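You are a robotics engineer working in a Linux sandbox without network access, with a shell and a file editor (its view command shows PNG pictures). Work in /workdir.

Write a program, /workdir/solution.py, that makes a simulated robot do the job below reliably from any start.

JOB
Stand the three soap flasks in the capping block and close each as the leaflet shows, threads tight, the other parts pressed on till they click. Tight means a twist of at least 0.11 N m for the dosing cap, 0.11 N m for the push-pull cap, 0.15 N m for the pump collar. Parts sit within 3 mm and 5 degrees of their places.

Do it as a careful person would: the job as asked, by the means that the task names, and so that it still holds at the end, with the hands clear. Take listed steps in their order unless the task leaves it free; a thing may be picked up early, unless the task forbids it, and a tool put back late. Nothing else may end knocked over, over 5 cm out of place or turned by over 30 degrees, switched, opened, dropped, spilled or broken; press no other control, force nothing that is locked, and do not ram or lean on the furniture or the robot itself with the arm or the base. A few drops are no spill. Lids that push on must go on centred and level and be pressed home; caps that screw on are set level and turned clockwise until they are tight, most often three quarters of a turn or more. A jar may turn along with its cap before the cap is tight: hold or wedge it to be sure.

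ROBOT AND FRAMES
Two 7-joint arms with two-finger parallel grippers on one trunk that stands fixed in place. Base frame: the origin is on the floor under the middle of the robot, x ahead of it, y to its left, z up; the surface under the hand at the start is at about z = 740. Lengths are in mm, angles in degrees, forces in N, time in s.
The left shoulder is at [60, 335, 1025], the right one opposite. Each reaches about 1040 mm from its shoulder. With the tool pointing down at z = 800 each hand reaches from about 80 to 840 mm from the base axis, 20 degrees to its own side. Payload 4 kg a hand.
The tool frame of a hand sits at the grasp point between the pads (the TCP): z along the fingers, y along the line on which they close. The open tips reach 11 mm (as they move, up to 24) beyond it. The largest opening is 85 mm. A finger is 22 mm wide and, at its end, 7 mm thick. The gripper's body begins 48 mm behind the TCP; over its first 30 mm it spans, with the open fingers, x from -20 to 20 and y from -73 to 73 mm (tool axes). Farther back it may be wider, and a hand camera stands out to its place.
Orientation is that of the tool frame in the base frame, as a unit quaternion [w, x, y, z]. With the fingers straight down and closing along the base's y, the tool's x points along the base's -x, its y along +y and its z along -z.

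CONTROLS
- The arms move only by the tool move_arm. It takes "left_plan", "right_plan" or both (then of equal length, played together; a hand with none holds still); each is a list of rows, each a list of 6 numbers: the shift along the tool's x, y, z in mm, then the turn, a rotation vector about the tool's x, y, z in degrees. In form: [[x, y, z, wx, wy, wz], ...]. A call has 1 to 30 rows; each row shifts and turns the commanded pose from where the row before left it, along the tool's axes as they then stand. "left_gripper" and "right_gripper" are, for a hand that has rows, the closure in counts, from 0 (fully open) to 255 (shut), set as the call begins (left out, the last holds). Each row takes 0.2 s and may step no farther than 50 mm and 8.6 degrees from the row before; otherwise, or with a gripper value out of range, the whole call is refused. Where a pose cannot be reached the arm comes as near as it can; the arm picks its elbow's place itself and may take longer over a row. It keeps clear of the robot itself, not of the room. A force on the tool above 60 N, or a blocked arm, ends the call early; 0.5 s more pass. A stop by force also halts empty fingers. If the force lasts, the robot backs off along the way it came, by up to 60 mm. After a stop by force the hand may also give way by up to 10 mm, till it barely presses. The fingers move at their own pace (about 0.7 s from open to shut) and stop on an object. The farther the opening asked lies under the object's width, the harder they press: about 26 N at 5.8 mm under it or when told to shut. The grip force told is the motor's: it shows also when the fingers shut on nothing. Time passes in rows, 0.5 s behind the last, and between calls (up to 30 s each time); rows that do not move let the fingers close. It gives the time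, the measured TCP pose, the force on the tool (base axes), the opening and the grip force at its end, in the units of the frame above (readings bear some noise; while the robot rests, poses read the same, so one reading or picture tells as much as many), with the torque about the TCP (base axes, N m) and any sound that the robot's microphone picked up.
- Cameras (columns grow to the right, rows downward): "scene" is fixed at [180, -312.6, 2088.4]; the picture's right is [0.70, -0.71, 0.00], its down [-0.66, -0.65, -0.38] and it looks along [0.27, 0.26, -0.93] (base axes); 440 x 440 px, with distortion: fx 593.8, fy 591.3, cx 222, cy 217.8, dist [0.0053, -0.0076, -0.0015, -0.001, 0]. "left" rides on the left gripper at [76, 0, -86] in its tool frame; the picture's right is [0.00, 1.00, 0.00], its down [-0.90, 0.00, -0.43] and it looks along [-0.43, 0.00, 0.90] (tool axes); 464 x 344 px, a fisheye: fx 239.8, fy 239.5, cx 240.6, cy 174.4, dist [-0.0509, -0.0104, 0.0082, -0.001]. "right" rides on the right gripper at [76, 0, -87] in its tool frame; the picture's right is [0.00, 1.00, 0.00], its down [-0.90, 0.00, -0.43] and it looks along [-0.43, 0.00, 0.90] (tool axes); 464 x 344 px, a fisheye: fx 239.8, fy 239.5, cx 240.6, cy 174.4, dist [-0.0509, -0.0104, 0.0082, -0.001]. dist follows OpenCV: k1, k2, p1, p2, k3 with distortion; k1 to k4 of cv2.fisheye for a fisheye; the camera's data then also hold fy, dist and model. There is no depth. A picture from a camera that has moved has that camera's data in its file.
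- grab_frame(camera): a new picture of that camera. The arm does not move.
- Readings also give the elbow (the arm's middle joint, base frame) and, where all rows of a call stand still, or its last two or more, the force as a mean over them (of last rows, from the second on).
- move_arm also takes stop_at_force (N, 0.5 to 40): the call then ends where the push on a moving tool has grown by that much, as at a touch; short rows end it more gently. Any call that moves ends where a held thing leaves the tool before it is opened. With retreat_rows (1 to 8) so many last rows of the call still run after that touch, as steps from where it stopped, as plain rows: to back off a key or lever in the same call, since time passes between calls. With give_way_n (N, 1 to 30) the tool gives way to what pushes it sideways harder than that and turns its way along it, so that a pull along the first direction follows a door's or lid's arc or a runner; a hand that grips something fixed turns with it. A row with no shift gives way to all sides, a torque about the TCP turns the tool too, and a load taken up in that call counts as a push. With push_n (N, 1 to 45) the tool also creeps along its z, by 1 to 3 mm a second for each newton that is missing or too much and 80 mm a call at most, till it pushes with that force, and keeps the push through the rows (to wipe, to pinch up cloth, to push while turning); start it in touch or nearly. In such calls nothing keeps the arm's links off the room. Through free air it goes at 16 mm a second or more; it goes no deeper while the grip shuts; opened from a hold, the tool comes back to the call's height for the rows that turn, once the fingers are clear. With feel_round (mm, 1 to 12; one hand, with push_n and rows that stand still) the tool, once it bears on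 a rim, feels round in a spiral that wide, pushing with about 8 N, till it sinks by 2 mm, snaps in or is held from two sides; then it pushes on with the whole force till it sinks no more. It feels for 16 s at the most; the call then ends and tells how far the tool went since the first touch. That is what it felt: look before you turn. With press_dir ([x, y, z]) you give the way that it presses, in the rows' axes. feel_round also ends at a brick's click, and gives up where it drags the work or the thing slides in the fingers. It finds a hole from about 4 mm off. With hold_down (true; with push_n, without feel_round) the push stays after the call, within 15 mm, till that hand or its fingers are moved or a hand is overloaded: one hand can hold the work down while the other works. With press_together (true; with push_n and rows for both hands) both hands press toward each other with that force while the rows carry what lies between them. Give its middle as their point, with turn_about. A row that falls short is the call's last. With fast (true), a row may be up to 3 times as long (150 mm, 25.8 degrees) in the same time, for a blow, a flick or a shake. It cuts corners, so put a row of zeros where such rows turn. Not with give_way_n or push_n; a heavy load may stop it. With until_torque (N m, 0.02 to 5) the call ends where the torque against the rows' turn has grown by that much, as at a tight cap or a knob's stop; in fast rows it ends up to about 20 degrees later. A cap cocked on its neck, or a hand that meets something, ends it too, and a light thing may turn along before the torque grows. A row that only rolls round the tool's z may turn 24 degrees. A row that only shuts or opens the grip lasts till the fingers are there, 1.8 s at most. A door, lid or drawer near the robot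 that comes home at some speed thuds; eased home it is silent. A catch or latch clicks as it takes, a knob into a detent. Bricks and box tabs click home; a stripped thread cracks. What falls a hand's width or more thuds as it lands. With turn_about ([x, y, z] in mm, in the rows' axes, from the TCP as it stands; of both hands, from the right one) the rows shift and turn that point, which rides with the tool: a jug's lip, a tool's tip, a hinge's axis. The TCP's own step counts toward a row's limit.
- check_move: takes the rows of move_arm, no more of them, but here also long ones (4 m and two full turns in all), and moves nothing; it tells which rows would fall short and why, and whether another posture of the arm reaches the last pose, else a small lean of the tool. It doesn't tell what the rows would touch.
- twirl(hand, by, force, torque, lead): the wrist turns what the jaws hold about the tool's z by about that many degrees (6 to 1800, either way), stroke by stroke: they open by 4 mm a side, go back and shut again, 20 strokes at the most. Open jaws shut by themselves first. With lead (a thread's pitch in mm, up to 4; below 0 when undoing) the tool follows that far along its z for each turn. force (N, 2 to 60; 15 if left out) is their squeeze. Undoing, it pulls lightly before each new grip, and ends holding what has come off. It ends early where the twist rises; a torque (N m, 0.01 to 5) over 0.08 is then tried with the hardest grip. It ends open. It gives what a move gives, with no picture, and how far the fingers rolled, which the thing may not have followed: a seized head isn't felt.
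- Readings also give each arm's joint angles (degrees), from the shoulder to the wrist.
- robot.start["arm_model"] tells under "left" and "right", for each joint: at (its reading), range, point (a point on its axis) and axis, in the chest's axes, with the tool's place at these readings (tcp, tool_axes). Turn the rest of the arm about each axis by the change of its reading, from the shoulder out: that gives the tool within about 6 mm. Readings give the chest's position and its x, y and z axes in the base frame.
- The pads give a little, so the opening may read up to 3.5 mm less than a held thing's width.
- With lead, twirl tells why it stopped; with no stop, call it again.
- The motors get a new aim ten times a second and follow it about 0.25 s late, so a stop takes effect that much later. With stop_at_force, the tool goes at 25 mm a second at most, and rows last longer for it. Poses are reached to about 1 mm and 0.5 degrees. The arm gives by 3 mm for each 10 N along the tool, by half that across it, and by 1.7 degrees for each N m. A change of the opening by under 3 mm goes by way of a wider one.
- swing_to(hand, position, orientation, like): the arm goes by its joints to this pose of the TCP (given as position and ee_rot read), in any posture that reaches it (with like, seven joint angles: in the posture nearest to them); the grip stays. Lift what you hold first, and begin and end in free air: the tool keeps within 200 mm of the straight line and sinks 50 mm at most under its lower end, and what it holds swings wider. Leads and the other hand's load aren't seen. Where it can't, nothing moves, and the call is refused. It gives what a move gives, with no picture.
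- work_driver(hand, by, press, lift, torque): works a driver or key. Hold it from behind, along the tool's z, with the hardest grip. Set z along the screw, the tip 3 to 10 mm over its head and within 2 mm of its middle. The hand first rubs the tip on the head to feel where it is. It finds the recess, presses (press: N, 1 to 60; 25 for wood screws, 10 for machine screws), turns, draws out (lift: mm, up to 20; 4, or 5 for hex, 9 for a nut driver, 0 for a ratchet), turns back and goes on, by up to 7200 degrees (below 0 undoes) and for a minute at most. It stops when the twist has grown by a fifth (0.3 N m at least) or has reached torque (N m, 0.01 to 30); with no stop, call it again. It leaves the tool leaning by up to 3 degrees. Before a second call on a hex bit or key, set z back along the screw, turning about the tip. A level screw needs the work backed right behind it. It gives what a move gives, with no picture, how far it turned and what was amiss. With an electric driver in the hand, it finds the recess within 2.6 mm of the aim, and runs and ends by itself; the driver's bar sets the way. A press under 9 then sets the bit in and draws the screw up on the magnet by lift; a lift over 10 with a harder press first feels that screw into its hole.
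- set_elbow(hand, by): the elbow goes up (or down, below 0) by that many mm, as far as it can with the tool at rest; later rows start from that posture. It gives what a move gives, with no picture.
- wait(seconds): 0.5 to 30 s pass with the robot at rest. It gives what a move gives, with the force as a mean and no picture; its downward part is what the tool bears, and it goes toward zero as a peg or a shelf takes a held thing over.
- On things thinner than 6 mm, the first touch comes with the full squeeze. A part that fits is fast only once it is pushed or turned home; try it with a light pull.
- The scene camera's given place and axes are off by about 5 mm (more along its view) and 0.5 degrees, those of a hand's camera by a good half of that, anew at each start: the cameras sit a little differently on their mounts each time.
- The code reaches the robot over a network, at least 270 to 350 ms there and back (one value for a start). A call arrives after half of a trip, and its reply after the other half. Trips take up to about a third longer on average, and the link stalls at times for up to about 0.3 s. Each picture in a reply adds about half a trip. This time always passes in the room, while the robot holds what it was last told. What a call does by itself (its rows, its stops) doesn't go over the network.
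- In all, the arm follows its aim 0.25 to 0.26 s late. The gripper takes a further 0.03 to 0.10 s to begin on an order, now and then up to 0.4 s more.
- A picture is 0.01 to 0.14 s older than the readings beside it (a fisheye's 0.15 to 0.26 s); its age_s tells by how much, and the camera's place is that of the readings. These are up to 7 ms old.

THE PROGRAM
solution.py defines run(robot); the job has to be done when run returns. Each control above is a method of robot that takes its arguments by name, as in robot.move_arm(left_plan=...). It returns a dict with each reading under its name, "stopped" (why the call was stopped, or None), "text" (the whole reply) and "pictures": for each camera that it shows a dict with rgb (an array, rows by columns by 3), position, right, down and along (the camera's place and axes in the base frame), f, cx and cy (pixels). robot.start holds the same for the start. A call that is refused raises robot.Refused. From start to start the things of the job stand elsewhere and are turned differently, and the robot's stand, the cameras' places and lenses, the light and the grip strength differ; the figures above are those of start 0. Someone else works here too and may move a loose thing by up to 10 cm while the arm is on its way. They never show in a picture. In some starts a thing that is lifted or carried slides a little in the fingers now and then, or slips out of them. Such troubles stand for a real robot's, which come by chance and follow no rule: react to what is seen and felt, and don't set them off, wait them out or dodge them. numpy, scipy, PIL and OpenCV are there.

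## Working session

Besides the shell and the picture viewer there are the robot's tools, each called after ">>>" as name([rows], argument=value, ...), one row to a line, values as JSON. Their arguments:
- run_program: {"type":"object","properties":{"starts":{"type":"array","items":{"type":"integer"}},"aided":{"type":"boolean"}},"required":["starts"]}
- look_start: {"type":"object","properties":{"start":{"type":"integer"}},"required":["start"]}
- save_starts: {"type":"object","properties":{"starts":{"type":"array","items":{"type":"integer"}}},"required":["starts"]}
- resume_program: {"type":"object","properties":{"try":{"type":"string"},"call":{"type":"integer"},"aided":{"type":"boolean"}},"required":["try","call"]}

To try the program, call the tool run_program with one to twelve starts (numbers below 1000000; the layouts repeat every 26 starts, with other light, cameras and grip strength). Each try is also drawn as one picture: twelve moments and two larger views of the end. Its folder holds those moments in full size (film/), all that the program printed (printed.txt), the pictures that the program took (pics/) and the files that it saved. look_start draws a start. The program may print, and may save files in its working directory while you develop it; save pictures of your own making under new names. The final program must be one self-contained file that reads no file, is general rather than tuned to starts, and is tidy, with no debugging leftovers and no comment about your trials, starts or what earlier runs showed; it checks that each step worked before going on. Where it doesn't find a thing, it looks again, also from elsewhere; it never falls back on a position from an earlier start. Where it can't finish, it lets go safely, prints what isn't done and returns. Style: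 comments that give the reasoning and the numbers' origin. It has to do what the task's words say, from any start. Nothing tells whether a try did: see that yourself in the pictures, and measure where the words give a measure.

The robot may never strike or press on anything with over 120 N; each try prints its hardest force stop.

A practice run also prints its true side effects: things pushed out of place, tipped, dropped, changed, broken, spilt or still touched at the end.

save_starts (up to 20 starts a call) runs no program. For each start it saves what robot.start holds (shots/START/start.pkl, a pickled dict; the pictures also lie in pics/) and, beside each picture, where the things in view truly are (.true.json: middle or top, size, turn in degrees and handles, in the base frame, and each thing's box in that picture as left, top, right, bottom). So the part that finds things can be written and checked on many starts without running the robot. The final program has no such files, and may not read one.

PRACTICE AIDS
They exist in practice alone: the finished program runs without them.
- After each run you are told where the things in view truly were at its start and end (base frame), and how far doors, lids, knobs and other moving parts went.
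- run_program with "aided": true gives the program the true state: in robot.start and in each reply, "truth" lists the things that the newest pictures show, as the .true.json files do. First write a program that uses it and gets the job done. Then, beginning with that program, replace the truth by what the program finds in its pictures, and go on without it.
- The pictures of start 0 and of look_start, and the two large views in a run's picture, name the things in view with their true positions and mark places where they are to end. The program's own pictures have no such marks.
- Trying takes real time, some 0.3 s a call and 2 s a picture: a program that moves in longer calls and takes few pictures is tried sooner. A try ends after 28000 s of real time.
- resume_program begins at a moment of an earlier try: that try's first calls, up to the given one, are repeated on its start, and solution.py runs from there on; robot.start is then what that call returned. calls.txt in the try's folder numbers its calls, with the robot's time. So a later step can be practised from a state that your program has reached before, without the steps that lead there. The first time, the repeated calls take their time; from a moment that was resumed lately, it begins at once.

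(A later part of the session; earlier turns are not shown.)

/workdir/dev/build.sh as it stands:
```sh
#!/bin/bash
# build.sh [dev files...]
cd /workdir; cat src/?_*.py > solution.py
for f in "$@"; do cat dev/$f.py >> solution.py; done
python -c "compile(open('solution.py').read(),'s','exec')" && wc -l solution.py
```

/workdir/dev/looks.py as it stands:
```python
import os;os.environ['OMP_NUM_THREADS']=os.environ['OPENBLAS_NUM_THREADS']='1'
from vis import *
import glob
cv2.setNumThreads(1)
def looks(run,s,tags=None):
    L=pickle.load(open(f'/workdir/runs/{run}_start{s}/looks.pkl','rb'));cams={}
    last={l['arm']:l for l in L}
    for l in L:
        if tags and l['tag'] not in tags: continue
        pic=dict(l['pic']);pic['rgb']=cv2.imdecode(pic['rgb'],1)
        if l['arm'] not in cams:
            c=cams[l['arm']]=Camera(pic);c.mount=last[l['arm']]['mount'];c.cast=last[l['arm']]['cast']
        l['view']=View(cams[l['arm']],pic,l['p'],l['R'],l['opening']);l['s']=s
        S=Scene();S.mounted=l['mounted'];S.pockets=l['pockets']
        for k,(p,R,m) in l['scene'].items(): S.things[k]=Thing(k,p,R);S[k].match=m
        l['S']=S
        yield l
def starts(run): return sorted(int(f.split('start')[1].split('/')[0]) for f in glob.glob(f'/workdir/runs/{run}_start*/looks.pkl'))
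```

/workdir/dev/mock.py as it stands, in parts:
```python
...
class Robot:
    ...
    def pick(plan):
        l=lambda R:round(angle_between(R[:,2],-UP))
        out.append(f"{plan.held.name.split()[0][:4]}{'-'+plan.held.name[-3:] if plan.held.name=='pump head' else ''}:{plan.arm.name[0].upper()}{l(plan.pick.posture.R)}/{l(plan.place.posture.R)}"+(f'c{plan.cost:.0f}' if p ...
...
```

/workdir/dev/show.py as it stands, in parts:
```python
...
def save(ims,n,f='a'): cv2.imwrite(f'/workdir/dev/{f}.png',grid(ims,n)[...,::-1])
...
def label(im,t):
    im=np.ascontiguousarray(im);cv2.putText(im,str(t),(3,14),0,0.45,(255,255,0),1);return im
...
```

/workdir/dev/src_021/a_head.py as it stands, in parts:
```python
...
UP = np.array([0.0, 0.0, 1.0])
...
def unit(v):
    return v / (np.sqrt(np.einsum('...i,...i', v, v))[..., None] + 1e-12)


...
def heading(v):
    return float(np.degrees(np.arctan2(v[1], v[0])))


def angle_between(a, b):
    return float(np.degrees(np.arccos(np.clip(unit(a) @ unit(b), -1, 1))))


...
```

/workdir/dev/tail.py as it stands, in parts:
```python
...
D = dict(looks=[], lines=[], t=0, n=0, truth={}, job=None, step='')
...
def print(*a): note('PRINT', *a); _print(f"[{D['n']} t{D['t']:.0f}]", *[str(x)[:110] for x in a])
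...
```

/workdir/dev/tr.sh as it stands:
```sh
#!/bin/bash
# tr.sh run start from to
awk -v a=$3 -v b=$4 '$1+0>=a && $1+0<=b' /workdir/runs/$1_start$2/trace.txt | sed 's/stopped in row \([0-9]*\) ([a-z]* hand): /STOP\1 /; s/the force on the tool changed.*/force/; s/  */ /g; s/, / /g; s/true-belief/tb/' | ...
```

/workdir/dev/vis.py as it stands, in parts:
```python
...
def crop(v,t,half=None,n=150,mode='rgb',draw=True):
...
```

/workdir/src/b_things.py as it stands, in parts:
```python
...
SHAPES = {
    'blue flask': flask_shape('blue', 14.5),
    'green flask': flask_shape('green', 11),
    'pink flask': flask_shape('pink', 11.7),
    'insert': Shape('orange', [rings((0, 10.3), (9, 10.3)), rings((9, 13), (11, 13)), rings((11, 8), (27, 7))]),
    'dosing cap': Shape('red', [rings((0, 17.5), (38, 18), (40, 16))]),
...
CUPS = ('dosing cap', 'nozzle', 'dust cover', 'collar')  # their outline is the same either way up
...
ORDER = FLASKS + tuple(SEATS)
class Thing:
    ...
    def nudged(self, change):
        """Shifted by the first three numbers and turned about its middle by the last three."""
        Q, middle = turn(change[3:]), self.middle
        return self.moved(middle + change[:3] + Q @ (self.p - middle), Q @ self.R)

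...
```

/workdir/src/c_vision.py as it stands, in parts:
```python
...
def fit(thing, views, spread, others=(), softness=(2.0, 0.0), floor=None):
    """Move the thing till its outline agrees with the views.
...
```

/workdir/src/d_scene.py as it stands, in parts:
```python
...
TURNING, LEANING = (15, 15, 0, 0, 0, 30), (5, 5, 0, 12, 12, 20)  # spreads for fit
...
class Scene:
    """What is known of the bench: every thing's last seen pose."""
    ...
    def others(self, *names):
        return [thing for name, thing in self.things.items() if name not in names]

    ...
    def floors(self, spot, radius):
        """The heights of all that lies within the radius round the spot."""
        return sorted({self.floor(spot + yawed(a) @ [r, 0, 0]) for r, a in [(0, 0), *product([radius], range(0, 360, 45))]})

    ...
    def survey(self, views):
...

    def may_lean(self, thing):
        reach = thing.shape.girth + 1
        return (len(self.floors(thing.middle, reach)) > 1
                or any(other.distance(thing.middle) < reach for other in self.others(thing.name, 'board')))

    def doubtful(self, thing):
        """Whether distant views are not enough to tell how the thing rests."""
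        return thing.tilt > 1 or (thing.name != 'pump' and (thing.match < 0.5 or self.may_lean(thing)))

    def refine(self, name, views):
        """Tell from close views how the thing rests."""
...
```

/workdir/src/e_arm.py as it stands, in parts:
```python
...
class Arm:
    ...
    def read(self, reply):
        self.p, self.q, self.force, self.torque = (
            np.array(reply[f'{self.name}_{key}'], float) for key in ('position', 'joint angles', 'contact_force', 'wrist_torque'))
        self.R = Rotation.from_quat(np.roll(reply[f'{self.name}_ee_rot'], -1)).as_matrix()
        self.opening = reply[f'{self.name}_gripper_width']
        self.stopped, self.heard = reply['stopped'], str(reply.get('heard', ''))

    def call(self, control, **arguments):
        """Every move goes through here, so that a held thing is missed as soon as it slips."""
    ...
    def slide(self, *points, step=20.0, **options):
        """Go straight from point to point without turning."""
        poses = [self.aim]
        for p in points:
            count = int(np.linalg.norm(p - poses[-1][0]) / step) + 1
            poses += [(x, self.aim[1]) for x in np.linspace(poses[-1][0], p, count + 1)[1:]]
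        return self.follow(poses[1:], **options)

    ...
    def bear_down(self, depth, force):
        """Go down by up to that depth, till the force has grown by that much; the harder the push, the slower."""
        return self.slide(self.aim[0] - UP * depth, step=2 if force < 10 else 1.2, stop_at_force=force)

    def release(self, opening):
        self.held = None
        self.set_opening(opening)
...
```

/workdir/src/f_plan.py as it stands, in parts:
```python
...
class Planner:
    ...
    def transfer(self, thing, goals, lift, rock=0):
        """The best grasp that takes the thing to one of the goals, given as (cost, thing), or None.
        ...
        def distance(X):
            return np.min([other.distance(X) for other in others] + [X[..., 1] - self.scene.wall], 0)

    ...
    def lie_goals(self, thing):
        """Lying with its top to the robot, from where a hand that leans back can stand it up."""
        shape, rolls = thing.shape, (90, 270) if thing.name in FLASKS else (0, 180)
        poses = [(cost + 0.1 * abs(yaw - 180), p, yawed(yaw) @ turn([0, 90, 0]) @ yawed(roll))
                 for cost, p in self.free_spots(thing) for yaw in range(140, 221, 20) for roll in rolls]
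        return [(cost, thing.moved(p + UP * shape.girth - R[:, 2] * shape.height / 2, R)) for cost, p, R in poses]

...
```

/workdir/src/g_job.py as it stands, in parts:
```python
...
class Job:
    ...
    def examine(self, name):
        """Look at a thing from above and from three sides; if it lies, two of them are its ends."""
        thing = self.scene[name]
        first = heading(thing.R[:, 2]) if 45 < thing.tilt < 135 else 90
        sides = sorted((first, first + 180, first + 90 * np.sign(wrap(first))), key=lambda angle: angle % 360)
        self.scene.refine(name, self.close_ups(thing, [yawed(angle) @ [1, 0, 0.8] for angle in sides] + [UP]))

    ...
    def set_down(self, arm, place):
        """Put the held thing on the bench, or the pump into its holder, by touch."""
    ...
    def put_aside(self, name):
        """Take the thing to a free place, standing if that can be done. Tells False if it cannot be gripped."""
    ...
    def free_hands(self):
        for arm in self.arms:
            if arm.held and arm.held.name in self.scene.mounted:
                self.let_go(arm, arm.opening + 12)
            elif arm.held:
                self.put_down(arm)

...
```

```bash
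cd /workdir && dev/tr.sh 022 9 28 150 150 | grep -v "sw . \(park\|overview\)" | head -120
```

```text
33 t108 . mo r set_opening<overview 1 [399.8 -350.1 1070.2] e [-0.2 -0.1 0.2] F [0.1 -0.2 0.2] Tz -0.02 w 85.1 0.1 
43 t162 . mo l set_opening<close_ups 1 [400.1 479.9 1070.1] e [ 0.1 -0.1 0.1] F [0.9 -0.1 -0.5] Tz 0.0 w 85.2 0.0 
44 t171 . sw l travel<close_ups 0 [614.1 79.0 863.0] e [ 0.2 0. -0.2] F [0.7 -0.2 0.8] Tz -0.01 w 85.2 0.1 
46 t172 . mo l set_opening<close_ups 1 [614.0 79.1 863.2] e [ 0.1 0.1 -0. ] F [0.6 0.6 0.9] Tz 0.01 w 85.2 0.0 
47 t174 . sw l travel<close_ups 0 [613.2 78.8 899.7] e [-0.8 -0.3 -0.3] F [-0.1 -0.2 0.6] Tz 0.01 w 85.2 0.1 
48 t174 REFUSED swing_to it found no way there; nothing moved
49 t179 . sw l travel<close_ups 0 [563.9 200.4 819.3] e [ 0. -0.3 -0.6] F [-0.2 -0.4 0.9] Tz 0.02 w 85.2 0.0 
50 t183 . sw l travel<close_ups 0 [572.7 38.3 863.1] e [-0.1 0.3 -0.1] F [0.5 -0.4 0.4] Tz 0.0 w 85.2 0.1 
52 t185 . mo r set_opening<close_ups 1 [400.1 -349.5 1069.7] e [ 0.1 0.5 -0.3] F [-0.1 0.4 0.1] Tz 0.02 w 85.1 0.1 
54 t199 . sw r travel<close_ups 0 [614.2 -3.5 862.8] e [ 0.3 -0.4 -0.4] F [0.3 -0.2 -0.2] Tz 0.01 w 85.1 0.1 
56 t201 . mo r set_opening<close_ups 1 [614.2 -3.5 863.1] e [ 0.3 -0.4 -0.1] F [0.3 0.0 0.8] Tz -0.01 w 85.1 0.0 
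57 t204 . sw r travel<close_ups 0 [573.4 61.2 861.2] e [-0.2 0. 0.2] F [0.3 0.4 0.1] Tz -0.02 w 85.1 0.1 
58 t204 == MOUNT blue flask
59 t226 . mo r set_opening<fingertips_on 1 [573.4 61.2 861.3] e [-0.2 0. 0.3] F [0.1 0.9 0.3] Tz -0.01 w 0.2 30.3 
60 t229 . sw r travel<fingertips_on 0 [613.3 42.6 814.7] e [-0.7 -0.3 -0.1] F [-0.4 0.7 0.2] Tz -0.02 w 0.2 30.1 
61 t230 . sw r fingertips_on<drag 0 [613.9 43.0 804.7] e [-0.1 0.1 -0.1] F [-0.3 -0.2 1.1] Tz 0.0 w 0.2 30.6 
62 t233 . mo r bear_down<fingertips_on 12 [613.7 43.6 789.8] e [-0.3 0.7 7. ] F [0.6 -0.6 0.1] Tz 0.02 w 0.2 31.4 STOP11 force
63 t235 . mo r drag<make_room 7 [615.3 52.0 789.9] e [ 1.6 -0.6 0.1] F [-0.5 -2.0 6.2] Tz 0.0 w 0.2 32.0 
64 t237 . mo r rise<drag 3 [615.4 52.3 831.1] e [ 0.1 0.3 -3.8] F [0.2 -0.6 0.3] Tz 0.02 w 0.2 30.2 
65 t238 . mo l set_opening<close_ups 1 [400.0 479.8 1069.9] e [ 0. -0.2 -0.1] F [0.7 0.7 -0.2] Tz 0.02 w 85.2 0.0 
67 t249 . sw l travel<close_ups 0 [613.9 90.5 864.5] e [-0.1 0.3 -0. ] F [0.0 -0.3 0.4] Tz 0.01 w 85.2 0.0 
68 t249 LOOK close_ups blue flask tb [1. 0.6 0. ] tool [ 0.4 1. -0.4] tilt 0 yaw -125.0 foot 740.0
69 t251 . mo l set_opening<close_ups 1 [613.9 90.6 864.7] e [-0.1 0.4 0.2] F [-0.5 0.4 0.4] Tz -0.01 w 85.2 0.2 
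70 t252 . sw l travel<close_ups 0 [614.1 90.4 900.1] e [ 0.2 -0.2 0.1] F [-0.4 0.4 0.4] Tz 0.03 w 85.2 0.1 
71 t260 . sw l travel<close_ups 0 [573.2 49.1 864.5] e [ 0.3 -0.1 -0. ] F [-0.3 -0.4 0.1] Tz 0.01 w 85.2 0.1 
72 t260 LOOK close_ups blue flask tb [1. 0.6 0. ] tool [-0.8 0.6 0.7] tilt 0 yaw -125.0 foot 740.0
73 t262 . mo r set_opening<close_ups 1 [400.4 -350.3 1070.0] e [ 0.4 -0.3 0. ] F [0.2 -0.6 -0.1] Tz -0.03 w 85.2 0.0 
75 t272 . sw r travel<close_ups 0 [613.9 8.0 864.4] e [-0.1 -0.1 -0.1] F [0.0 0.0 -0.1] Tz -0.03 w 85.2 0.0 
76 t272 LOOK close_ups blue flask tb [1. 0.6 0. ] tool [-0.4 -1. 0.4] tilt 0 yaw -125.0 foot 740.0
77 t274 . mo r set_opening<close_ups 1 [613.8 7.9 864.7] e [-0.2 -0.2 0.2] F [1.1 0.2 0.4] Tz 0.01 w 85.2 0.1 
78 t278 . sw r travel<close_ups 0 [573.5 72.2 862.1] e [-0.2 -0.2 -0.2] F [-0.1 -0.4 0.2] Tz -0.02 w 85.2 0.0 
79 t278 LOOK close_ups blue flask tb [1. 0.6 0. ] tool [ 0.6 -1. 0.1] tilt 0 yaw -125.0 foot 740.0
80 t296 . mo r set_opening<fingertips_on 1 [573.6 72.0 862.1] e [-0.1 -0.4 -0.2] F [0.3 0.3 -0.5] Tz 0.0 w 0.0 34.0 
81 t299 . sw r travel<fingertips_on 0 [612.8 49.8 815.5] e [ 0.1 -0.2 0.6] F [-0.1 -0.3 0.1] Tz 0.05 w 0.0 33.8 
82 t300 . sw r fingertips_on<drag 0 [612.9 50.0 805.0] e [ 0.2 -0. 0.1] F [0.3 0.3 -0.3] Tz 0.02 w 0.0 33.8 
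83 t303 . mo r bear_down<fingertips_on 12 [613.0 50.2 789.7] e [0.3 0.2 6.8] F [-0.4 0.4 -0.2] Tz 0.01 w 0.0 33.4 STOP11 force
84 t304 . mo r drag<make_room 2 [612.5 50.5 789.6] e [ 1.2 -0.7 -0.1] F [1.4 -0.4 5.5] Tz -0.01 w 0.0 31.6 
85 t306 . mo r rise<drag 3 [610.3 50.5 830.7] e [-2.2 0. -3.9] F [-0.1 -0.5 -0.5] Tz -0.02 w 0.0 33.7 
86 t307 . mo l set_opening<close_ups 1 [400.3 480.1 1070.3] e [0.3 0.1 0.3] F [-0.1 -0.8 0.3] Tz 0.0 w 85.2 0.0 
88 t318 . sw l travel<close_ups 0 [613.4 90.7 864.3] e [ 0.1 0. -0.3] F [-0.2 -0.6 0.9] Tz 0.01 w 85.2 0.1 
89 t318 LOOK close_ups blue flask tb [1. 0.6 0. ] tool [ 0.4 1. -0.4] tilt 0 yaw -125.0 foot 740.0
90 t320 . mo l set_opening<close_ups 1 [613.3 90.5 864.4] e [-0. -0.2 -0.2] F [-0.4 0.5 0.3] Tz 0.02 w 85.2 0.1 
91 t321 . sw l travel<close_ups 0 [613.4 90.5 899.8] e [ 0.1 0. -0.2] F [0.4 -0.3 0.4] Tz -0.02 w 85.2 0.1 
92 t329 . sw l travel<close_ups 0 [572.3 49.5 864.6] e [ 0. -0.1 -0. ] F [1.0 -0.3 -0.5] Tz 0.01 w 85.2 0.2 
93 t329 LOOK close_ups blue flask tb [1. 0.6 0. ] tool [-0.8 0.6 0.7] tilt 0 yaw -125.0 foot 740.0
94 t332 . mo r set_opening<close_ups 1 [399.8 -350.5 1070.1] e [-0.2 -0.5 0.1] F [0.7 -0.3 -0.5] Tz -0.05 w 85.0 0.1 
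96 t341 . sw r travel<close_ups 0 [613.0 8.7 864.0] e [-0.3 0.1 -0.6] F [0.1 0.5 0.6] Tz 0.0 w 85.0 0.1 
97 t341 LOOK close_ups blue flask tb [1. 0.6 0. ] tool [-0.4 -1. 0.4] tilt 0 yaw -125.0 foot 740.0
98 t343 . mo r set_opening<close_ups 1 [612.9 8.6 864.6] e [-0.4 0. -0. ] F [-0.1 -0.1 -0.1] Tz 0.01 w 85.0 0.1 
99 t347 . sw r travel<close_ups 0 [573.0 72.5 861.8] e [-0.1 -0.4 -0.6] F [0.0 -0.4 0.6] Tz 0.01 w 85.0 0.0 
100 t347 LOOK close_ups blue flask tb [1. 0.6 0. ] tool [ 0.6 -1. 0.1] tilt 0 yaw -125.0 foot 740.0
100 t347 PICK nozzle right lean 8/12 cost 39 open 22 from [613.2 48.4 749.1] tilt 7 to [480. 0. 740.] held [-2.1 0. 33.8]
101 t370 . mo r set_opening<sight 1 [573.0 72.3 862.0] e [-0.1 -0.6 -0.4] F [0.7 -0.5 -0.5] Tz -0.03 w 22.0 0.1 
102 t372 . sw r travel<sight 0 [611.4 50.4 817.1] e [ 0.1 -0.3 0.2] F [-0.9 -0.7 -0.3] Tz -0.01 w 22.0 0.0 
103 t372 LOOK sight nozzle tb [ 1.9 -1.6 -1.2] tool [1.6 1.7 1.5] tilt 0 yaw -146.0 foot 748.0
103 t372 TRACK nozzle match 0.86 ('err' array([-4.6 -2.3 1.2]))
104 t375 . sw r take_hold<pick 0 [610.1 48.7 801.6] e [-0.3 -0.3 -0.3] F [0.3 0.0 -0.7] Tz 0.0 w 22.0 0.0 
105 t377 . mo r take_hold<pick 5 [609.4 48.6 797.1] e [-1. -0.4 14.3] F [-0.8 -0.5 0.2] Tz 0.03 w 22.0 0.1 STOP4 force
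106 t378 . mo r rise<take_hold 2 [610.5 48.0 832.4] e [ 1.1 -0.6 1.2] F [-0.6 1.0 -0.1] Tz -0.02 w 22.0 0.0 
106 t378 PRINT blue flask: the fingers met something on the way down to the nozzle
108 t383 . mo l set_opening<overview 1 [400.4 479.7 1069.9] e [ 0.4 -0.3 -0.1] F [0.5 0.9 -0.7] Tz 0.03 w 85.2 0.0 
118 t412 . mo r set_opening<overview 1 [400.1 -349.8 1070.4] e [0.1 0.2 0.4] F [0.0 -0.1 0.3] Tz 0.01 w 85.3 0.1 
127 t442 TRACK blue flask match 0.67 ('err' array([-0.4 -0.9 -0. ]))
127 t442 TRACK green flask match 0.64 ('err' array([-1.3 0.5 0. ]))
127 t442 TRACK pink flask match 0.69 ('err' array([-1.5 -1.2 -0. ]))
127 t442 TRACK insert match 0.88 ('err' array([-0.4 -0.3 -0. ]))
127 t442 TRACK dosing cap match 0.86 ('err' array([-0.8 -0.6 0. ]))
127 t442 TRACK push-pull cap match 0.85 ('err' array([-1.4 -1.8 0. ]))
127 t442 TRACK dust cover match 0.68 ('err' array([-1.3 -0.4 -0. ]))
127 t442 TRACK pump match 0.75 ('err' array([-1.4 -0.9 -0. ]))
127 t442 TRACK collar match 0.56 ('err' array([ 3.8 -0.6 -0. ]))
127 t442 TRACK pump head match 0.86 ('err' array([-0.5 -1.8 0. ]))
128 t448 . mo l set_opening<close_ups 1 [400.0 479.5 1069.9] e [ 0. -0.5 -0.1] F [0.2 0.3 -0.2] Tz 0.03 w 85.2 0.0 
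129 t451 . sw l travel<close_ups 0 [614.0 89.0 862.7] e [ 0.3 -0.1 -0.5] F [0.1 -0.4 -0.5] Tz 0.02 w 85.2 0.0 
130 t451 LOOK close_ups nozzle tb [1.3 1. 0.5] tool [ 0.4 1.3 -1. ] tilt 0 yaw -146.0 foot 748.0
131 t453 . mo l set_opening<close_ups 1 [613.9 89.1 863.1] e [ 0.2 0. -0.1] F [-0.2 -0.1 0.2] Tz 0.02 w 85.2 0.1 
132 t454 . sw l travel<close_ups 0 [613.7 88.7 900.7] e [-0.2 -0.4 0.7] F [-0.5 -0.1 -0.2] Tz -0.03 w 85.2 0.0 
133 t462 . sw l travel<close_ups 0 [572.2 48.3 863.2] e [-0.5 0.3 -0. ] F [1.0 0.2 -0.5] Tz 0.01 w 85.2 0.0 
134 t462 LOOK close_ups nozzle tb [1.3 1. 0.5] tool [-1.3 1. 0.5] tilt 0 yaw -146.0 foot 748.0
135 t464 . mo l set_opening<close_ups 1 [572.5 48.3 863.3] e [-0.2 0.3 0.1] F [0.0 -0.6 -0.2] Tz -0.02 w 85.2 0.0 
136 t470 . sw l travel<close_ups 0 [610.5 36.1 870.3] e [-0.1 -0.3 0.1] F [0.8 -0.2 0.6] Tz 0.03 w 85.2 0.1 
137 t470 LOOK close_ups nozzle tb [1.3 1. 0.5] tool [-1.4 -1. 0.1] tilt 0 yaw -146.0 foot 748.0
138 t471 . mo l set_opening<close_ups 1 [610.5 36.3 870.0] e [-0.1 -0.1 -0.2] F [-1.4 0.9 0.1] Tz 0.0 w 85.2 0.0 
139 t474 . sw l travel<close_ups 0 [602.0 93.6 861.0] e [ 0.3 0.7 -0. ] F [1.1 -1.0 -0.6] Tz -0.03 w 85.2 0.1 
140 t474 LOOK close_ups nozzle tb [1.3 1. 0.5] tool [-0.5 -1.5 -0.6] tilt 0 yaw -146.0 foot 748.0
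140 t474 == MOUNT blue flask
140 t474 PICK nozzle left lean 21/24 cost 46 open 22 from [615. 49.2 749.1] tilt 4 to [480. 0. 740.] held [-13. 0. 33.5]
141 t489 . mo l set_opening<sight 1 [601.9 93.3 861.1] e [0.2 0.4 0.1] F [-0.2 -0.8 0.5] Tz -0.02 w 22.8 0.0 
142 t495 . sw l travel<sight 0 [614.7 50.6 818.5] e [ 0. -0.3 0.6] F [-1.2 -0.3 -0.8] Tz 0.04 w 22.8 0.1 
143 t495 LOOK sight nozzle tb [ 0.3 -2.3 -1.2] tool [-0.5 -2.3 1.2] tilt 0 yaw -146.0 foot 748.0
143 t495 TRACK nozzle match 0.90 ('err' array([2.2 1.6 1.2]))
143 t495 PRINT blue flask: a place is out of reach
145 t501 . mo l set_opening<overview 1 [400.0 480.4 1069.9] e [ 0. 0.4 -0.1] F [0.2 0.3 -0.6] Tz -0.03 w 85.2 0.2 
```

```bash
cd /workdir && dev/tr.sh 022 9 150 600 150 | grep  "PICK\|LOOK check\|LOOK sight\|LOOK conf\|PRINT\|bear_down\|REFUS\|END\|TORQ" | head -90
```

```text
170 t560 REFUSED swing_to it found no way there; nothing moved
184 t612 . mo r bear_down<fingertips_on 12 [611.4 49.4 789.7] e [ 0.1 -0.2 6.6] F [-0.5 0.3 1.4] Tz 0.02 w 0.1 31.6 STOP11 force
205 t685 . mo r bear_down<fingertips_on 12 [611.3 49.5 789.7] e [0.4 0.3 6.7] F [0.2 -0.8 0.7] Tz 0.02 w 0.0 32.1 STOP11 force
226 t760 . mo r bear_down<fingertips_on 12 [610.0 49.5 789.8] e [ 0.3 -0.1 6.9] F [0.6 0.1 0.7] Tz -0.03 w 0.3 31.6 STOP11 force
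247 t832 . mo r bear_down<fingertips_on 12 [615.1 48.7 789.8] e [ 0.6 -0.3 6.6] F [-0.2 -0.2 0.3] Tz -0.01 w 0.1 33.7 STOP11 force
268 t904 . mo r bear_down<fingertips_on 12 [611.4 49.1 789.8] e [ 0. -0. 6.8] F [-0.6 0.2 1.1] Tz 0.0 w 0.0 30.9 STOP11 force
289 t976 . mo r bear_down<fingertips_on 12 [610.0 49.7 789.9] e [0.5 0.4 7. ] F [-0.5 -1.0 0.8] Tz -0.02 w 0.2 32.6 STOP12 force
306 t1020 PICK nozzle right lean 7/12 cost 29 open 22 from [609.9 48.9 749.2] tilt 7 to [480. 0. 740.] held [-4. 0. 28.3]
309 t1043 LOOK sight nozzle tb [ 1.9 -2.1 -1.3] tool [1.9 1.9 1.6] tilt 0 yaw -146.0 foot 748.0
316 t1058 . mo r bear_down<set_down 19 [477.1 -0.8 770.9] e [-0.5 -0.8 14.5] F [-0.3 -0.5 1.2] Tz 0.02 w 16.0 42.2 STOP13 force
331 t1093 PICK blue flask left lean 0/0 cost 5 open 48 from [419. 356.4 740. ] tilt 0 to [610.3 133.7 748. ] held [ 0. 0. 82.1]
335 t1109 LOOK sight blue flask tb [1. 0.6 0. ] tool [-1.1 -0.5 0. ] tilt 0 yaw -125.0 foot 740.0
341 t1123 LOOK check_load blue flask tb [-0.1 0.2 -0.7] tool [-0.2 0.1 0.7] tilt 1 yaw -90.0 foot 800.0
343 t1129 . mo l bear_down<set_on 21 [610.3 133.7 831.5] e [ 0. -0.2 8.6] F [-0.7 0.8 0.0] Tz -0.02 w 33.9 41.4 STOP20 force
346 t1132 LOOK confirm blue flask tb [0.3 0.4 0. ] tool [-0.4 -0.3 0. ] tilt 0 yaw -90.0 foot 748.0
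346 t1132 PICK green flask left lean 12/12 cost 7 open 48 from [758.5 430.4 740. ] tilt 0 to [610. 49.5 748. ] held [-15.4 0. 81.2]
349 t1144 LOOK sight green flask tb [ 1.5 0.6 -0. ] tool [1.5 0.4 0.3] tilt 0 yaw -143.0 foot 740.0
357 t1164 LOOK check_load green flask tb [-0.2 -1.4 -0.1] tool [1.3 0.2 0.4] tilt 0 yaw 90.0 foot 801.0
359 t1171 . mo l bear_down<set_on 21 [610.1 52.1 831.1] e [0. 1. 8.8] F [-0.3 1.9 0.2] Tz -0.01 w 34.2 42.2 STOP20 force
362 t1174 LOOK confirm green flask tb [-0.1 -1.7 0. ] tool [1.6 0.1 0.3] tilt 0 yaw 90.0 foot 748.0
362 t1174 PICK pink flask left lean 0/0 cost 4 open 48 from [595.8 451.7 740. ] tilt 0 to [609.8 -34.7 748. ] held [ 0. 0. 82.1]
365 t1183 LOOK sight pink flask tb [1.2 1.3 0. ] tool [-1.4 -1.1 0. ] tilt 0 yaw -94.0 foot 740.0
373 t1200 LOOK check_load pink flask tb [0.2 0.7 0.1] tool [-0.7 -0.2 -0.1] tilt 0 yaw -90.0 foot 801.0
375 t1207 . mo l bear_down<set_on 21 [610.4 -34.3 831.3] e [0.6 0. 9.2] F [-1.2 -0.2 -0.2] Tz -0.01 w 34.3 41.4 STOP20 force
378 t1210 LOOK confirm pink flask tb [0.7 0.6 0. ] tool [-0.6 -0.7 -0. ] tilt 0 yaw -90.0 foot 748.0
378 t1210 PICK insert left lean 0/0 cost 12 open 30 from [695.6 26.4 740. ] tilt 0 to [610.7 133.6 859. ] held [ 0. 0. 37.]
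382 t1222 LOOK sight insert tb [0.4 0.6 0. ] tool [ 0.2 -0.7 -0. ] tilt 0 yaw 49.0 foot 740.0
389 t1234 LOOK check_load insert tb [-1.1 0.2 -0.7] tool [-1.1 0.1 0.7] tilt 0 yaw 58.0 foot 892.0
391 t1240 . mo l bear_down<set_on 25 [611.6 133.9 895.9] e [ 0.7 0.3 15.5] F [-1.3 1.0 0.9] Tz 0.0 w 15.2 41.5 snap STOP21 force
394 t1243 LOOK confirm insert tb [-0.5 0.1 0. ] tool [-0.5 0.1 -0. ] tilt 0 yaw 58.0 foot 859.0
400 t1262 PICK dosing cap left lean 0/0 cost 1 open 50 from [ 434.3 -168.5 740. ] tilt 0 to [610.7 133.6 854. ] held [ 0. 0. 34.9]
403 t1268 LOOK sight dosing cap tb [ 0.7 0.5 -0. ] tool [-0.8 -0.2 0. ] tilt 0 yaw 16.0 foot 740.0
410 t1279 LOOK check_load dosing cap tb [ 0.2 0.9 -0.6] tool [-0.9 -0.2 0.6] tilt 0 yaw 55.0 foot 911.0
412 t1286 . mo l bear_down<set_on 20 [610.7 133.3 895.1] e [ 0. -0.5 7.8] F [-0.8 -0.2 0.4] Tz 0.01 w 34.4 41.8 STOP19 force
430 t1339 TORQUE 0.02
431 t1341 TORQUE 0.16
432 t1343 TORQUE 0.18
433 t1344 TORQUE 0.17
436 t1349 PICK push-pull cap right lean 0/0 cost 7 open 44 from [ 534.1 -389.9 740. ] tilt 0 to [610.1 50.7 853. ] held [ 0. 0. 27.4]
440 t1357 LOOK sight push-pull cap tb [ 0.9 1.9 -0. ] tool [-1.6 -1.4 -0. ] tilt 0 yaw 151.0 foot 740.0
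447 t1371 LOOK check_load push-pull cap tb [ 0.4 1.1 -0.3] tool [-1.1 -0.4 0.3] tilt 0 yaw 136.0 foot 892.0
449 t1374 . mo r bear_down<set_on 12 [610.3 50.4 894.6] e [ 0.2 -0.2 17.7] F [-0.6 0.0 1.1] Tz 0.03 w 30.3 41.7 STOP6 force
450 t1376 . mo r bear_down<set_on 9 [610.5 50.5 894.6] e [ 0.2 0.1 17.3] F [-0.1 -0.3 0.4] Tz -0.02 w 30.3 41.9 STOP3 force
453 t1380 . mo r bear_down<set_on 12 [611.1 50.9 894.6] e [-0.6 0.3 17.7] F [0.4 1.0 0.8] Tz 0.02 w 30.3 41.6 STOP6 force
454 t1382 . mo r bear_down<set_on 9 [611.3 50.8 894.6] e [ 0.2 -0.1 17.3] F [-0.2 -0.2 0.6] Tz -0.01 w 30.3 41.9 STOP3 force
457 t1386 . mo r bear_down<set_on 11 [610.3 51.8 894.7] e [ 0.2 -0.4 17.3] F [0.3 -0.3 0.2] Tz -0.01 w 30.3 41.4 STOP6 force
458 t1387 . mo r bear_down<set_on 9 [610.4 51.9 894.7] e [ 0.1 0.1 17.4] F [-0.1 -0.8 0.5] Tz 0.01 w 30.3 41.6 STOP3 force
461 t1391 . mo r bear_down<set_on 12 [608.5 51.2 894.8] e [ 0. 0.6 17.7] F [-0.7 -0.3 0.4] Tz -0.02 w 30.3 41.8 STOP5 force
462 t1393 . mo r bear_down<set_on 9 [608.3 51.0 894.8] e [-0.2 -0.2 17.5] F [-0.6 0.4 0.7] Tz -0.02 w 30.3 41.4 STOP4 force
465 t1397 . mo r bear_down<set_on 11 [610.7 49.7 894.0] e [ 0.6 0.7 16.2] F [-0.2 -0.7 0.5] Tz 0.01 w 30.3 42.4 STOP6 force
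466 t1400 . mo r bear_down<set_on 9 [609.5 49.0 885.8] e [-1.2 -0.7 8.5] F [-0.3 -1.2 0.6] Tz 0.01 w 30.3 42.0 STOP8 force
484 t1455 TORQUE 0.02
485 t1457 TORQUE 0.18
486 t1458 TORQUE 0.14
487 t1460 TORQUE 0.17
490 t1465 PICK nozzle left lean 0/0 cost 3 open 32 from [481.9 -0.8 740. ] tilt 0 to [610.1 50.7 876. ] held [ 0. 0. 28.]
495 t1475 LOOK sight nozzle tb [ 0.1 0.8 -0. ] tool [ 0.3 -0.8 0. ] tilt 0 yaw -157.0 foot 740.0
502 t1486 LOOK check_load nozzle tb [0.3 0. 0.5] tool [ 0.3 0. -0.5] tilt 0 yaw -160.0 foot 914.0
504 t1494 . mo l bear_down<set_on 28 [611.1 50.7 904.1] e [ 0.3 -0.2 15.3] F [-1.2 -0.2 1.6] Tz -0.03 w 17.2 42.1 snap STOP25 force
507 t1496 LOOK confirm nozzle tb [0.5 0.6 0. ] tool [ 0.7 -0.4 0. ] tilt 0 yaw -160.0 foot 876.0
507 t1496 PICK dust cover right lean 46/46 cost 15 open 42 from [ 855.4 -158.6 740. ] tilt 0 to [610.1 50.7 871. ] held [-13.5 0. 26.8]
512 t1510 LOOK sight dust cover tb [1.6 0.6 0. ] tool [1.1 0.8 1.1] tilt 0 yaw 52.0 foot 740.0
521 t1528 LOOK check_load dust cover tb [0.1 0.5 0.5] tool [0.6 0.2 0. ] tilt 0 yaw 109.0 foot 919.0
523 t1537 . mo r bear_down<set_on 30 [614.0 39.9 899.1] e [ 1.3 -0.9 8. ] F [-0.9 -1.7 10.9] Tz 0.02 w 27.6 41.9 snap 
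524 t1539 . mo r bear_down<set_on 6 [614.4 39.9 899.0] e [ 1.7 -0.9 15.1] F [-3.7 -2.9 22.0] Tz 0.07 w 27.6 42.2 
527 t1542 LOOK confirm dust cover tb [-0.8 0.8 0. ] tool [ 0.7 -0.5 0.7] tilt 0 yaw 109.0 foot 871.0
527 t1542 PICK pump right lean 12/12 cost 11 open 28 from [ 700.4 -310.2 753. ] tilt 0 to [610.3 -34.6 783. ] held [-21.9 0. 112.4]
530 t1549 LOOK sight pump tb [0.6 1.2 0. ] tool [ 1.3 -0.1 0.3] tilt 0 yaw -90.0 foot 753.0
536 t1559 LOOK check_load pump tb [-0.6 1. -1.7] tool [ 0.6 -0.6 1.8] tilt 0 yaw -60.0 foot 892.0
538 t1568 . mo r bear_down<set_on 30 [610.1 -36.9 924.9] e [-0.2 0.9 -2.2] F [0.9 -0.8 -0.4] Tz 0.03 w 13.8 41.6 
539 t1572 . mo r bear_down<set_on 19 [610.5 -37.3 897.1] e [0.2 0.5 7.9] F [-0.2 -0.3 0.3] Tz -0.03 w 13.8 41.6 STOP17 force
542 t1575 LOOK confirm pump tb [1. 0.2 0. ] tool [0.2 1. 0. ] tilt 0 yaw -59.0 foot 783.0
542 t1575 PICK collar right lean 0/0 cost 1 open 46 from [462.5 87.5 740. ] tilt 0 to [610.3 -34.6 855. ] held [ 0. 0. 27.2]
546 t1581 LOOK sight collar tb [-1.5 0.5 0. ] tool [ 1. -1.2 -0. ] tilt 0 yaw -27.0 foot 740.0
553 t1592 LOOK check_load collar tb [0.2 1.2 0.2] tool [ 1.2 0.2 -0.2] tilt 0 yaw -47.0 foot 924.0
555 t1601 . mo r bear_down<set_on 26 [610.8 -35.3 887.6] e [ 0.5 -0.5 8.9] F [-0.1 -1.8 0.9] Tz 0.01 w 32.5 41.8 STOP24 force
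567 t1640 TORQUE 0.01
568 t1642 TORQUE 0.03
569 t1644 TORQUE 0.53
572 t1648 PICK pump head right lean 0/0 cost 5 open 40 from [ 701.3 -443.5 740. ] tilt 0 to [610.3 -34.6 887. ] held [ 0. 0. 37.6]
576 t1659 LOOK sight pump head tb [ 0.3 1.5 -0. ] tool [ 0.9 -1.3 0. ] tilt 0 yaw -65.0 foot 740.0
585 t1677 LOOK check_load pump head tb [ 1.1 -0.3 -0.6] tool [1.1 0.2 0.6] tilt 0 yaw -90.0 foot 924.0
587 t1684 . mo r bear_down<set_on 27 [611.2 -34.4 924.9] e [ 0.7 0.2 15.6] F [-0.8 0.2 0.7] Tz 0.02 w 26.1 42.0 snap STOP24 force
590 t1687 LOOK confirm pump head tb [-0.6 0.2 0. ] tool [-0.6 -0.2 0. ] tilt 1 yaw -90.0 foot 887.0
591 t1691 PRINT The three flasks stand in the block and are closed.
591 t1691 END cpu 364
```

```bash
cd /workdir && cat > dev/v3.py <<'E'
"v3.py run start name [n0 n1]: close-ups of a thing, one row per examine"
from looks import *
ims=[]
for spec in sys.argv[1:]:
    run,s,name,n0,n1=(spec.split(':')+['0','9999'])[:5]
    for l in looks(run,int(s),['close_ups']):
        if not int(n0)<=l['n']<=int(n1): continue
        v=l['view'];t=l['S'][name]
        sight=v.hand_R@unit(np.array([-0.2,0,1]))
        if angle_between(t.middle-v.given_p,sight)>3: continue
        tr=l['truth'].get(name,{})
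        ims.append(show.label(crop(v,t,n=130,draw=False),f"{s} {l['n']} t{tr.get('tilt')}"))
show.save(ims,8)
E
cd dev && python v3.py "022:3:dosing cap:0:330" 022:9:nozzle:0:100
```

```text
(no output)
```

View /workdir/dev/a.png

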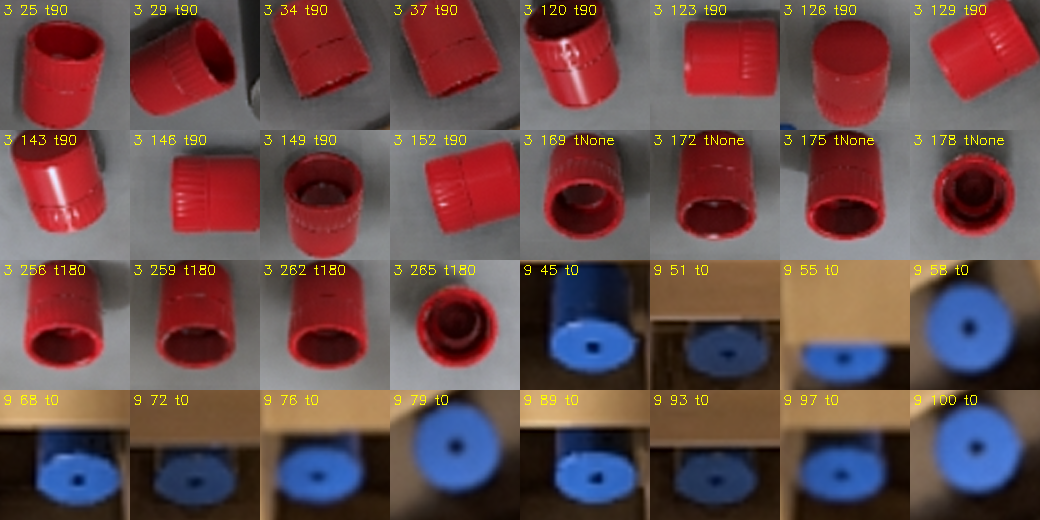

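```bash
cd /workdir && python - <<'E'
s=open('src/d_scene.py').read()
a=s.index('    def may_lean(');b=s.index('    def doubtful(')
s=s[:a]+'''    def may_lean(self, thing):
        """Whether it is at a neighbour, or at a step that is low enough to prop it up."""
        reach = thing.shape.girth + 1
        return (np.any(np.diff(self.floors(thing.middle, reach)) < 2 * reach)
                or any(other.distance(thing.middle) < reach for other in self.others(thing.name, 'board', 'block')))

'''+s[b:]
open('src/d_scene.py','w').write(s)
s=open('src/e_arm.py').read()
s=s.replace('''        """Go down by up to that depth, till the force has grown by that much; the harder the push, the slower."""
        return self.slide(self.aim[0] - UP * depth, step=2 if force < 10 else 1.2, stop_at_force=force)''','''        """Go down by up to that depth, till the force has grown by that much; the harder the push, the slower.

        It is all one call of at most 30 rows, since the growth counts from the start of a call.
        """
        return self.slide(self.aim[0] - UP * depth, step=max(2 if force < 10 else 1.2, depth / 29), stop_at_force=force)''')
open('src/e_arm.py','w').write(s)
E
cat >> dev/looks.py <<'E'
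def examined(run,s):
    "groups of close-ups on one thing"
    grp=[]
    for l in looks(run,s):
        if l['tag']=='close_ups':
            v=l['view'];sight=v.hand_R@unit(np.array([-0.2,0,1]))
            l['name']=min(ORDER,key=lambda n:angle_between(l['S'][n].middle-v.given_p,sight)+.1*abs(np.linalg.norm(l['S'][n].middle-v.given_p)-180-SHAPES[n].height))
            if grp and not(np.allclose(grp[0]['S'][grp[0]['name']].p,l['S'][l['name']].p) and len(grp)<4): yield grp;grp=[]
            grp.append(l)
        elif grp: yield grp;grp=[]
    if grp: yield grp
E
cat > dev/ev3.py <<'E'
"refit the examined things"
from looks import *
for spec in sys.argv[1:]:
  run,ss=spec.split(':')
  for s in (map(int,ss.split(',')) if ss else starts(run)):
    for g in examined(run,s):
        n=g[0]['name'];S=g[0]['S'];V=[l['view'] for l in g];tr=[l['truth'][n] for l in g if n in l['truth']];was=S[n]
        if len(g)<4: continue
        S.debug=();t0=time.time();S.refine(n,V);t=S[n];tr=tr[0] if tr else dict(centre=t.middle,tilt=None)
        print(s,g[0]['n'],n,'true tilt',tr['tilt'],'was %.0f'%was.tilt,(was.middle-tr['centre']).round(),'now %.0f'%t.tilt,(t.middle-tr['centre']).round(1),'yaw %.0f'%heading(t.R[:,2]),' '.join('%.0f:%.2f'%(d.tilt,d.match) for d in S.debug),getattr(S,'ends',''),'%.0fs'%(time.time()-t0))
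E
cd dev && python ev3.py 022:
```

```text
3 25 dosing cap true tilt 90 was 90 [-1.  1.  1.] now 90 [ 0.9 -0.3  1. ] yaw -6 0:0.51 90:0.90  1s
3 120 dosing cap true tilt 90 was 90 [-1. -3.  1.] now 90 [1.  0.2 1. ] yaw -0 0:0.47 90:0.93  1s
3 143 dosing cap true tilt 90 was 90 [-4.  0.  1.] now 90 [ 0.1 -0.1  1. ] yaw 180 0:0.44 90:0.92  1s
3 169 dosing cap true tilt None was 0 [-0. -0. -0.] now 0 [0. 0. 0.] yaw -72 0:0.94 90:0.51  1s
3 256 dosing cap true tilt 180 was 0 [1. 0. 0.] now 0 [0.3 0.1 0. ] yaw -88 0:0.95 90:0.50  1s
3 342 dosing cap true tilt None was 0 [1. 0. 0.] now 0 [0. 0. 0.] yaw -76 0:0.96 90:0.51  1s
3 428 dosing cap true tilt 180 was 0 [1. 0. 0.] now 0 [ 0.  -0.1  0. ] yaw -76 0:0.96 90:0.52  1s
3 514 dosing cap true tilt None was 0 [1. 0. 0.] now 0 [0. 0. 0.] yaw -75 0:0.95 90:0.52  1s
3 600 dosing cap true tilt 180 was 0 [1. 0. 0.] now 0 [ 0.2 -0.1  0. ] yaw -72 0:0.95 90:0.50  1s
9 45 nozzle true tilt 0 was 0 [-1. -2. -0.] now 0 [-0.8 -0.6 -0.5] yaw 45 0:0.82 90:0.73  1s
9 68 nozzle true tilt 0 was 9 [-3.  1.  1.] now 0 [-1.5 -0.2 -0.5] yaw 53 0:0.77 90:0.70  1s
9 89 nozzle true tilt 0 was 10 [-2.  1.  1.] now 0 [-0.5 -0.7 -0.5] yaw 45 0:0.76 90:0.70  1s
9 130 nozzle true tilt 0 was 0 [-1. -1. -0.] now 0 [-0.5 -0.2 -0.5] yaw 46 0:0.78 90:0.70  1s
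9 167 nozzle true tilt 0 was 0 [-1. -1. -0.] now 0 [-0.6 -0.8 -0.5] yaw 47 0:0.78 90:0.72  1s
9 190 nozzle true tilt 0 was 12 [-3. -1.  1.] now 0 [-0.9 -1.  -0.5] yaw 60 0:0.76 90:0.71  1s
9 211 nozzle true tilt 0 was 11 [-2.  0.  1.] now 0 [-1.1 -0.2 -0.5] yaw 54 0:0.76 90:0.73  1s
9 232 nozzle true tilt 0 was 10 [-4. -0.  1.] now 0 [-1.4 -0.6 -0.5] yaw 62 0:0.76 90:0.72  1s
9 253 nozzle true tilt 0 was 13 [-1. -1.  1.] now 0 [-0.8 -0.4 -0.5] yaw 60 0:0.75 90:0.71  1s
9 274 nozzle true tilt 0 was 11 [-2. -0.  1.] now 0 [-1.4 -0.8 -0.5] yaw 46 0:0.77 90:0.74  1s
9 295 nozzle true tilt 0 was 11 [-2.  1.  1.] now 0 [-0.6 -0.4 -0.5] yaw 53 0:0.77 90:0.74  1s
9 321 nozzle true tilt 0 was 0 [-2.  0.  0.] now 0 [-0.1 -0.8  0. ] yaw 48 0:0.87 90:0.82  1s
```

```bash
cd /workdir && cat > dev/x2.py <<'E'


# ======== experiment: lay the cups down, stand them on their heads and back
FLIP = set()
def _flip(t): return t.nudged(np.r_[t.R[:, 0] * 0, t.R[:, 0] * 180.])
def _refine(S, name, views):
    was = S[name]; t = _refine0(S, name, views); t = S[name]
    if name in CUPS and t.R[:, 2] @ was.R[:, 2] < 0: m = t.match; t = _flip(t); t.match = m
    if angle_between(t.R[:, 2], was.R[:, 2]) > 40: print('DISAGREE', name, 'was %.0f now %.0f' % (was.tilt, t.tilt), ['%.2f' % d.match for d in S.debug]); t = fit(was, views, TURNING)
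    S[name] = t
    D['looks'][-1]['axis'] = t.R[:, 2] * (-1 if name in FLIP else 1)
_refine0 = Scene.refine; Scene.refine = _refine
def _do(job):
    job.survey(); S, P = job.scene, job.planner
    for name in ('nozzle', 'collar', 'dust cover', 'dosing cap'):
        try:
            D['step'] = name
            if S[name].tilt > 4: continue
            if name != 'dosing cap': job.examine(name)
            plan = P.transfer(S[name], P.lie_goals(S[name]), 30)
            if not plan:
                job.put_aside(name); plan = P.transfer(S[name], P.lie_goals(S[name]), 30)
            job.pick(plan); job.set_down(plan.arm, plan.place); job.examine(name)
            for turns in range(2 if name in ('nozzle', 'collar') else 1):
                S[name] = _flip(S[name]); FLIP.symmetric_difference_update([name])
                for _ in range(4):
                    if S[name].tilt > 4 and not job.put_aside(name): print('no plan', name, S[name].tilt); break
        except Trouble as e:
            print(name, e); job.free_hands()
Job.do = _do
E
dev/build.sh tail x2
```

```text
1953 solution.py
```

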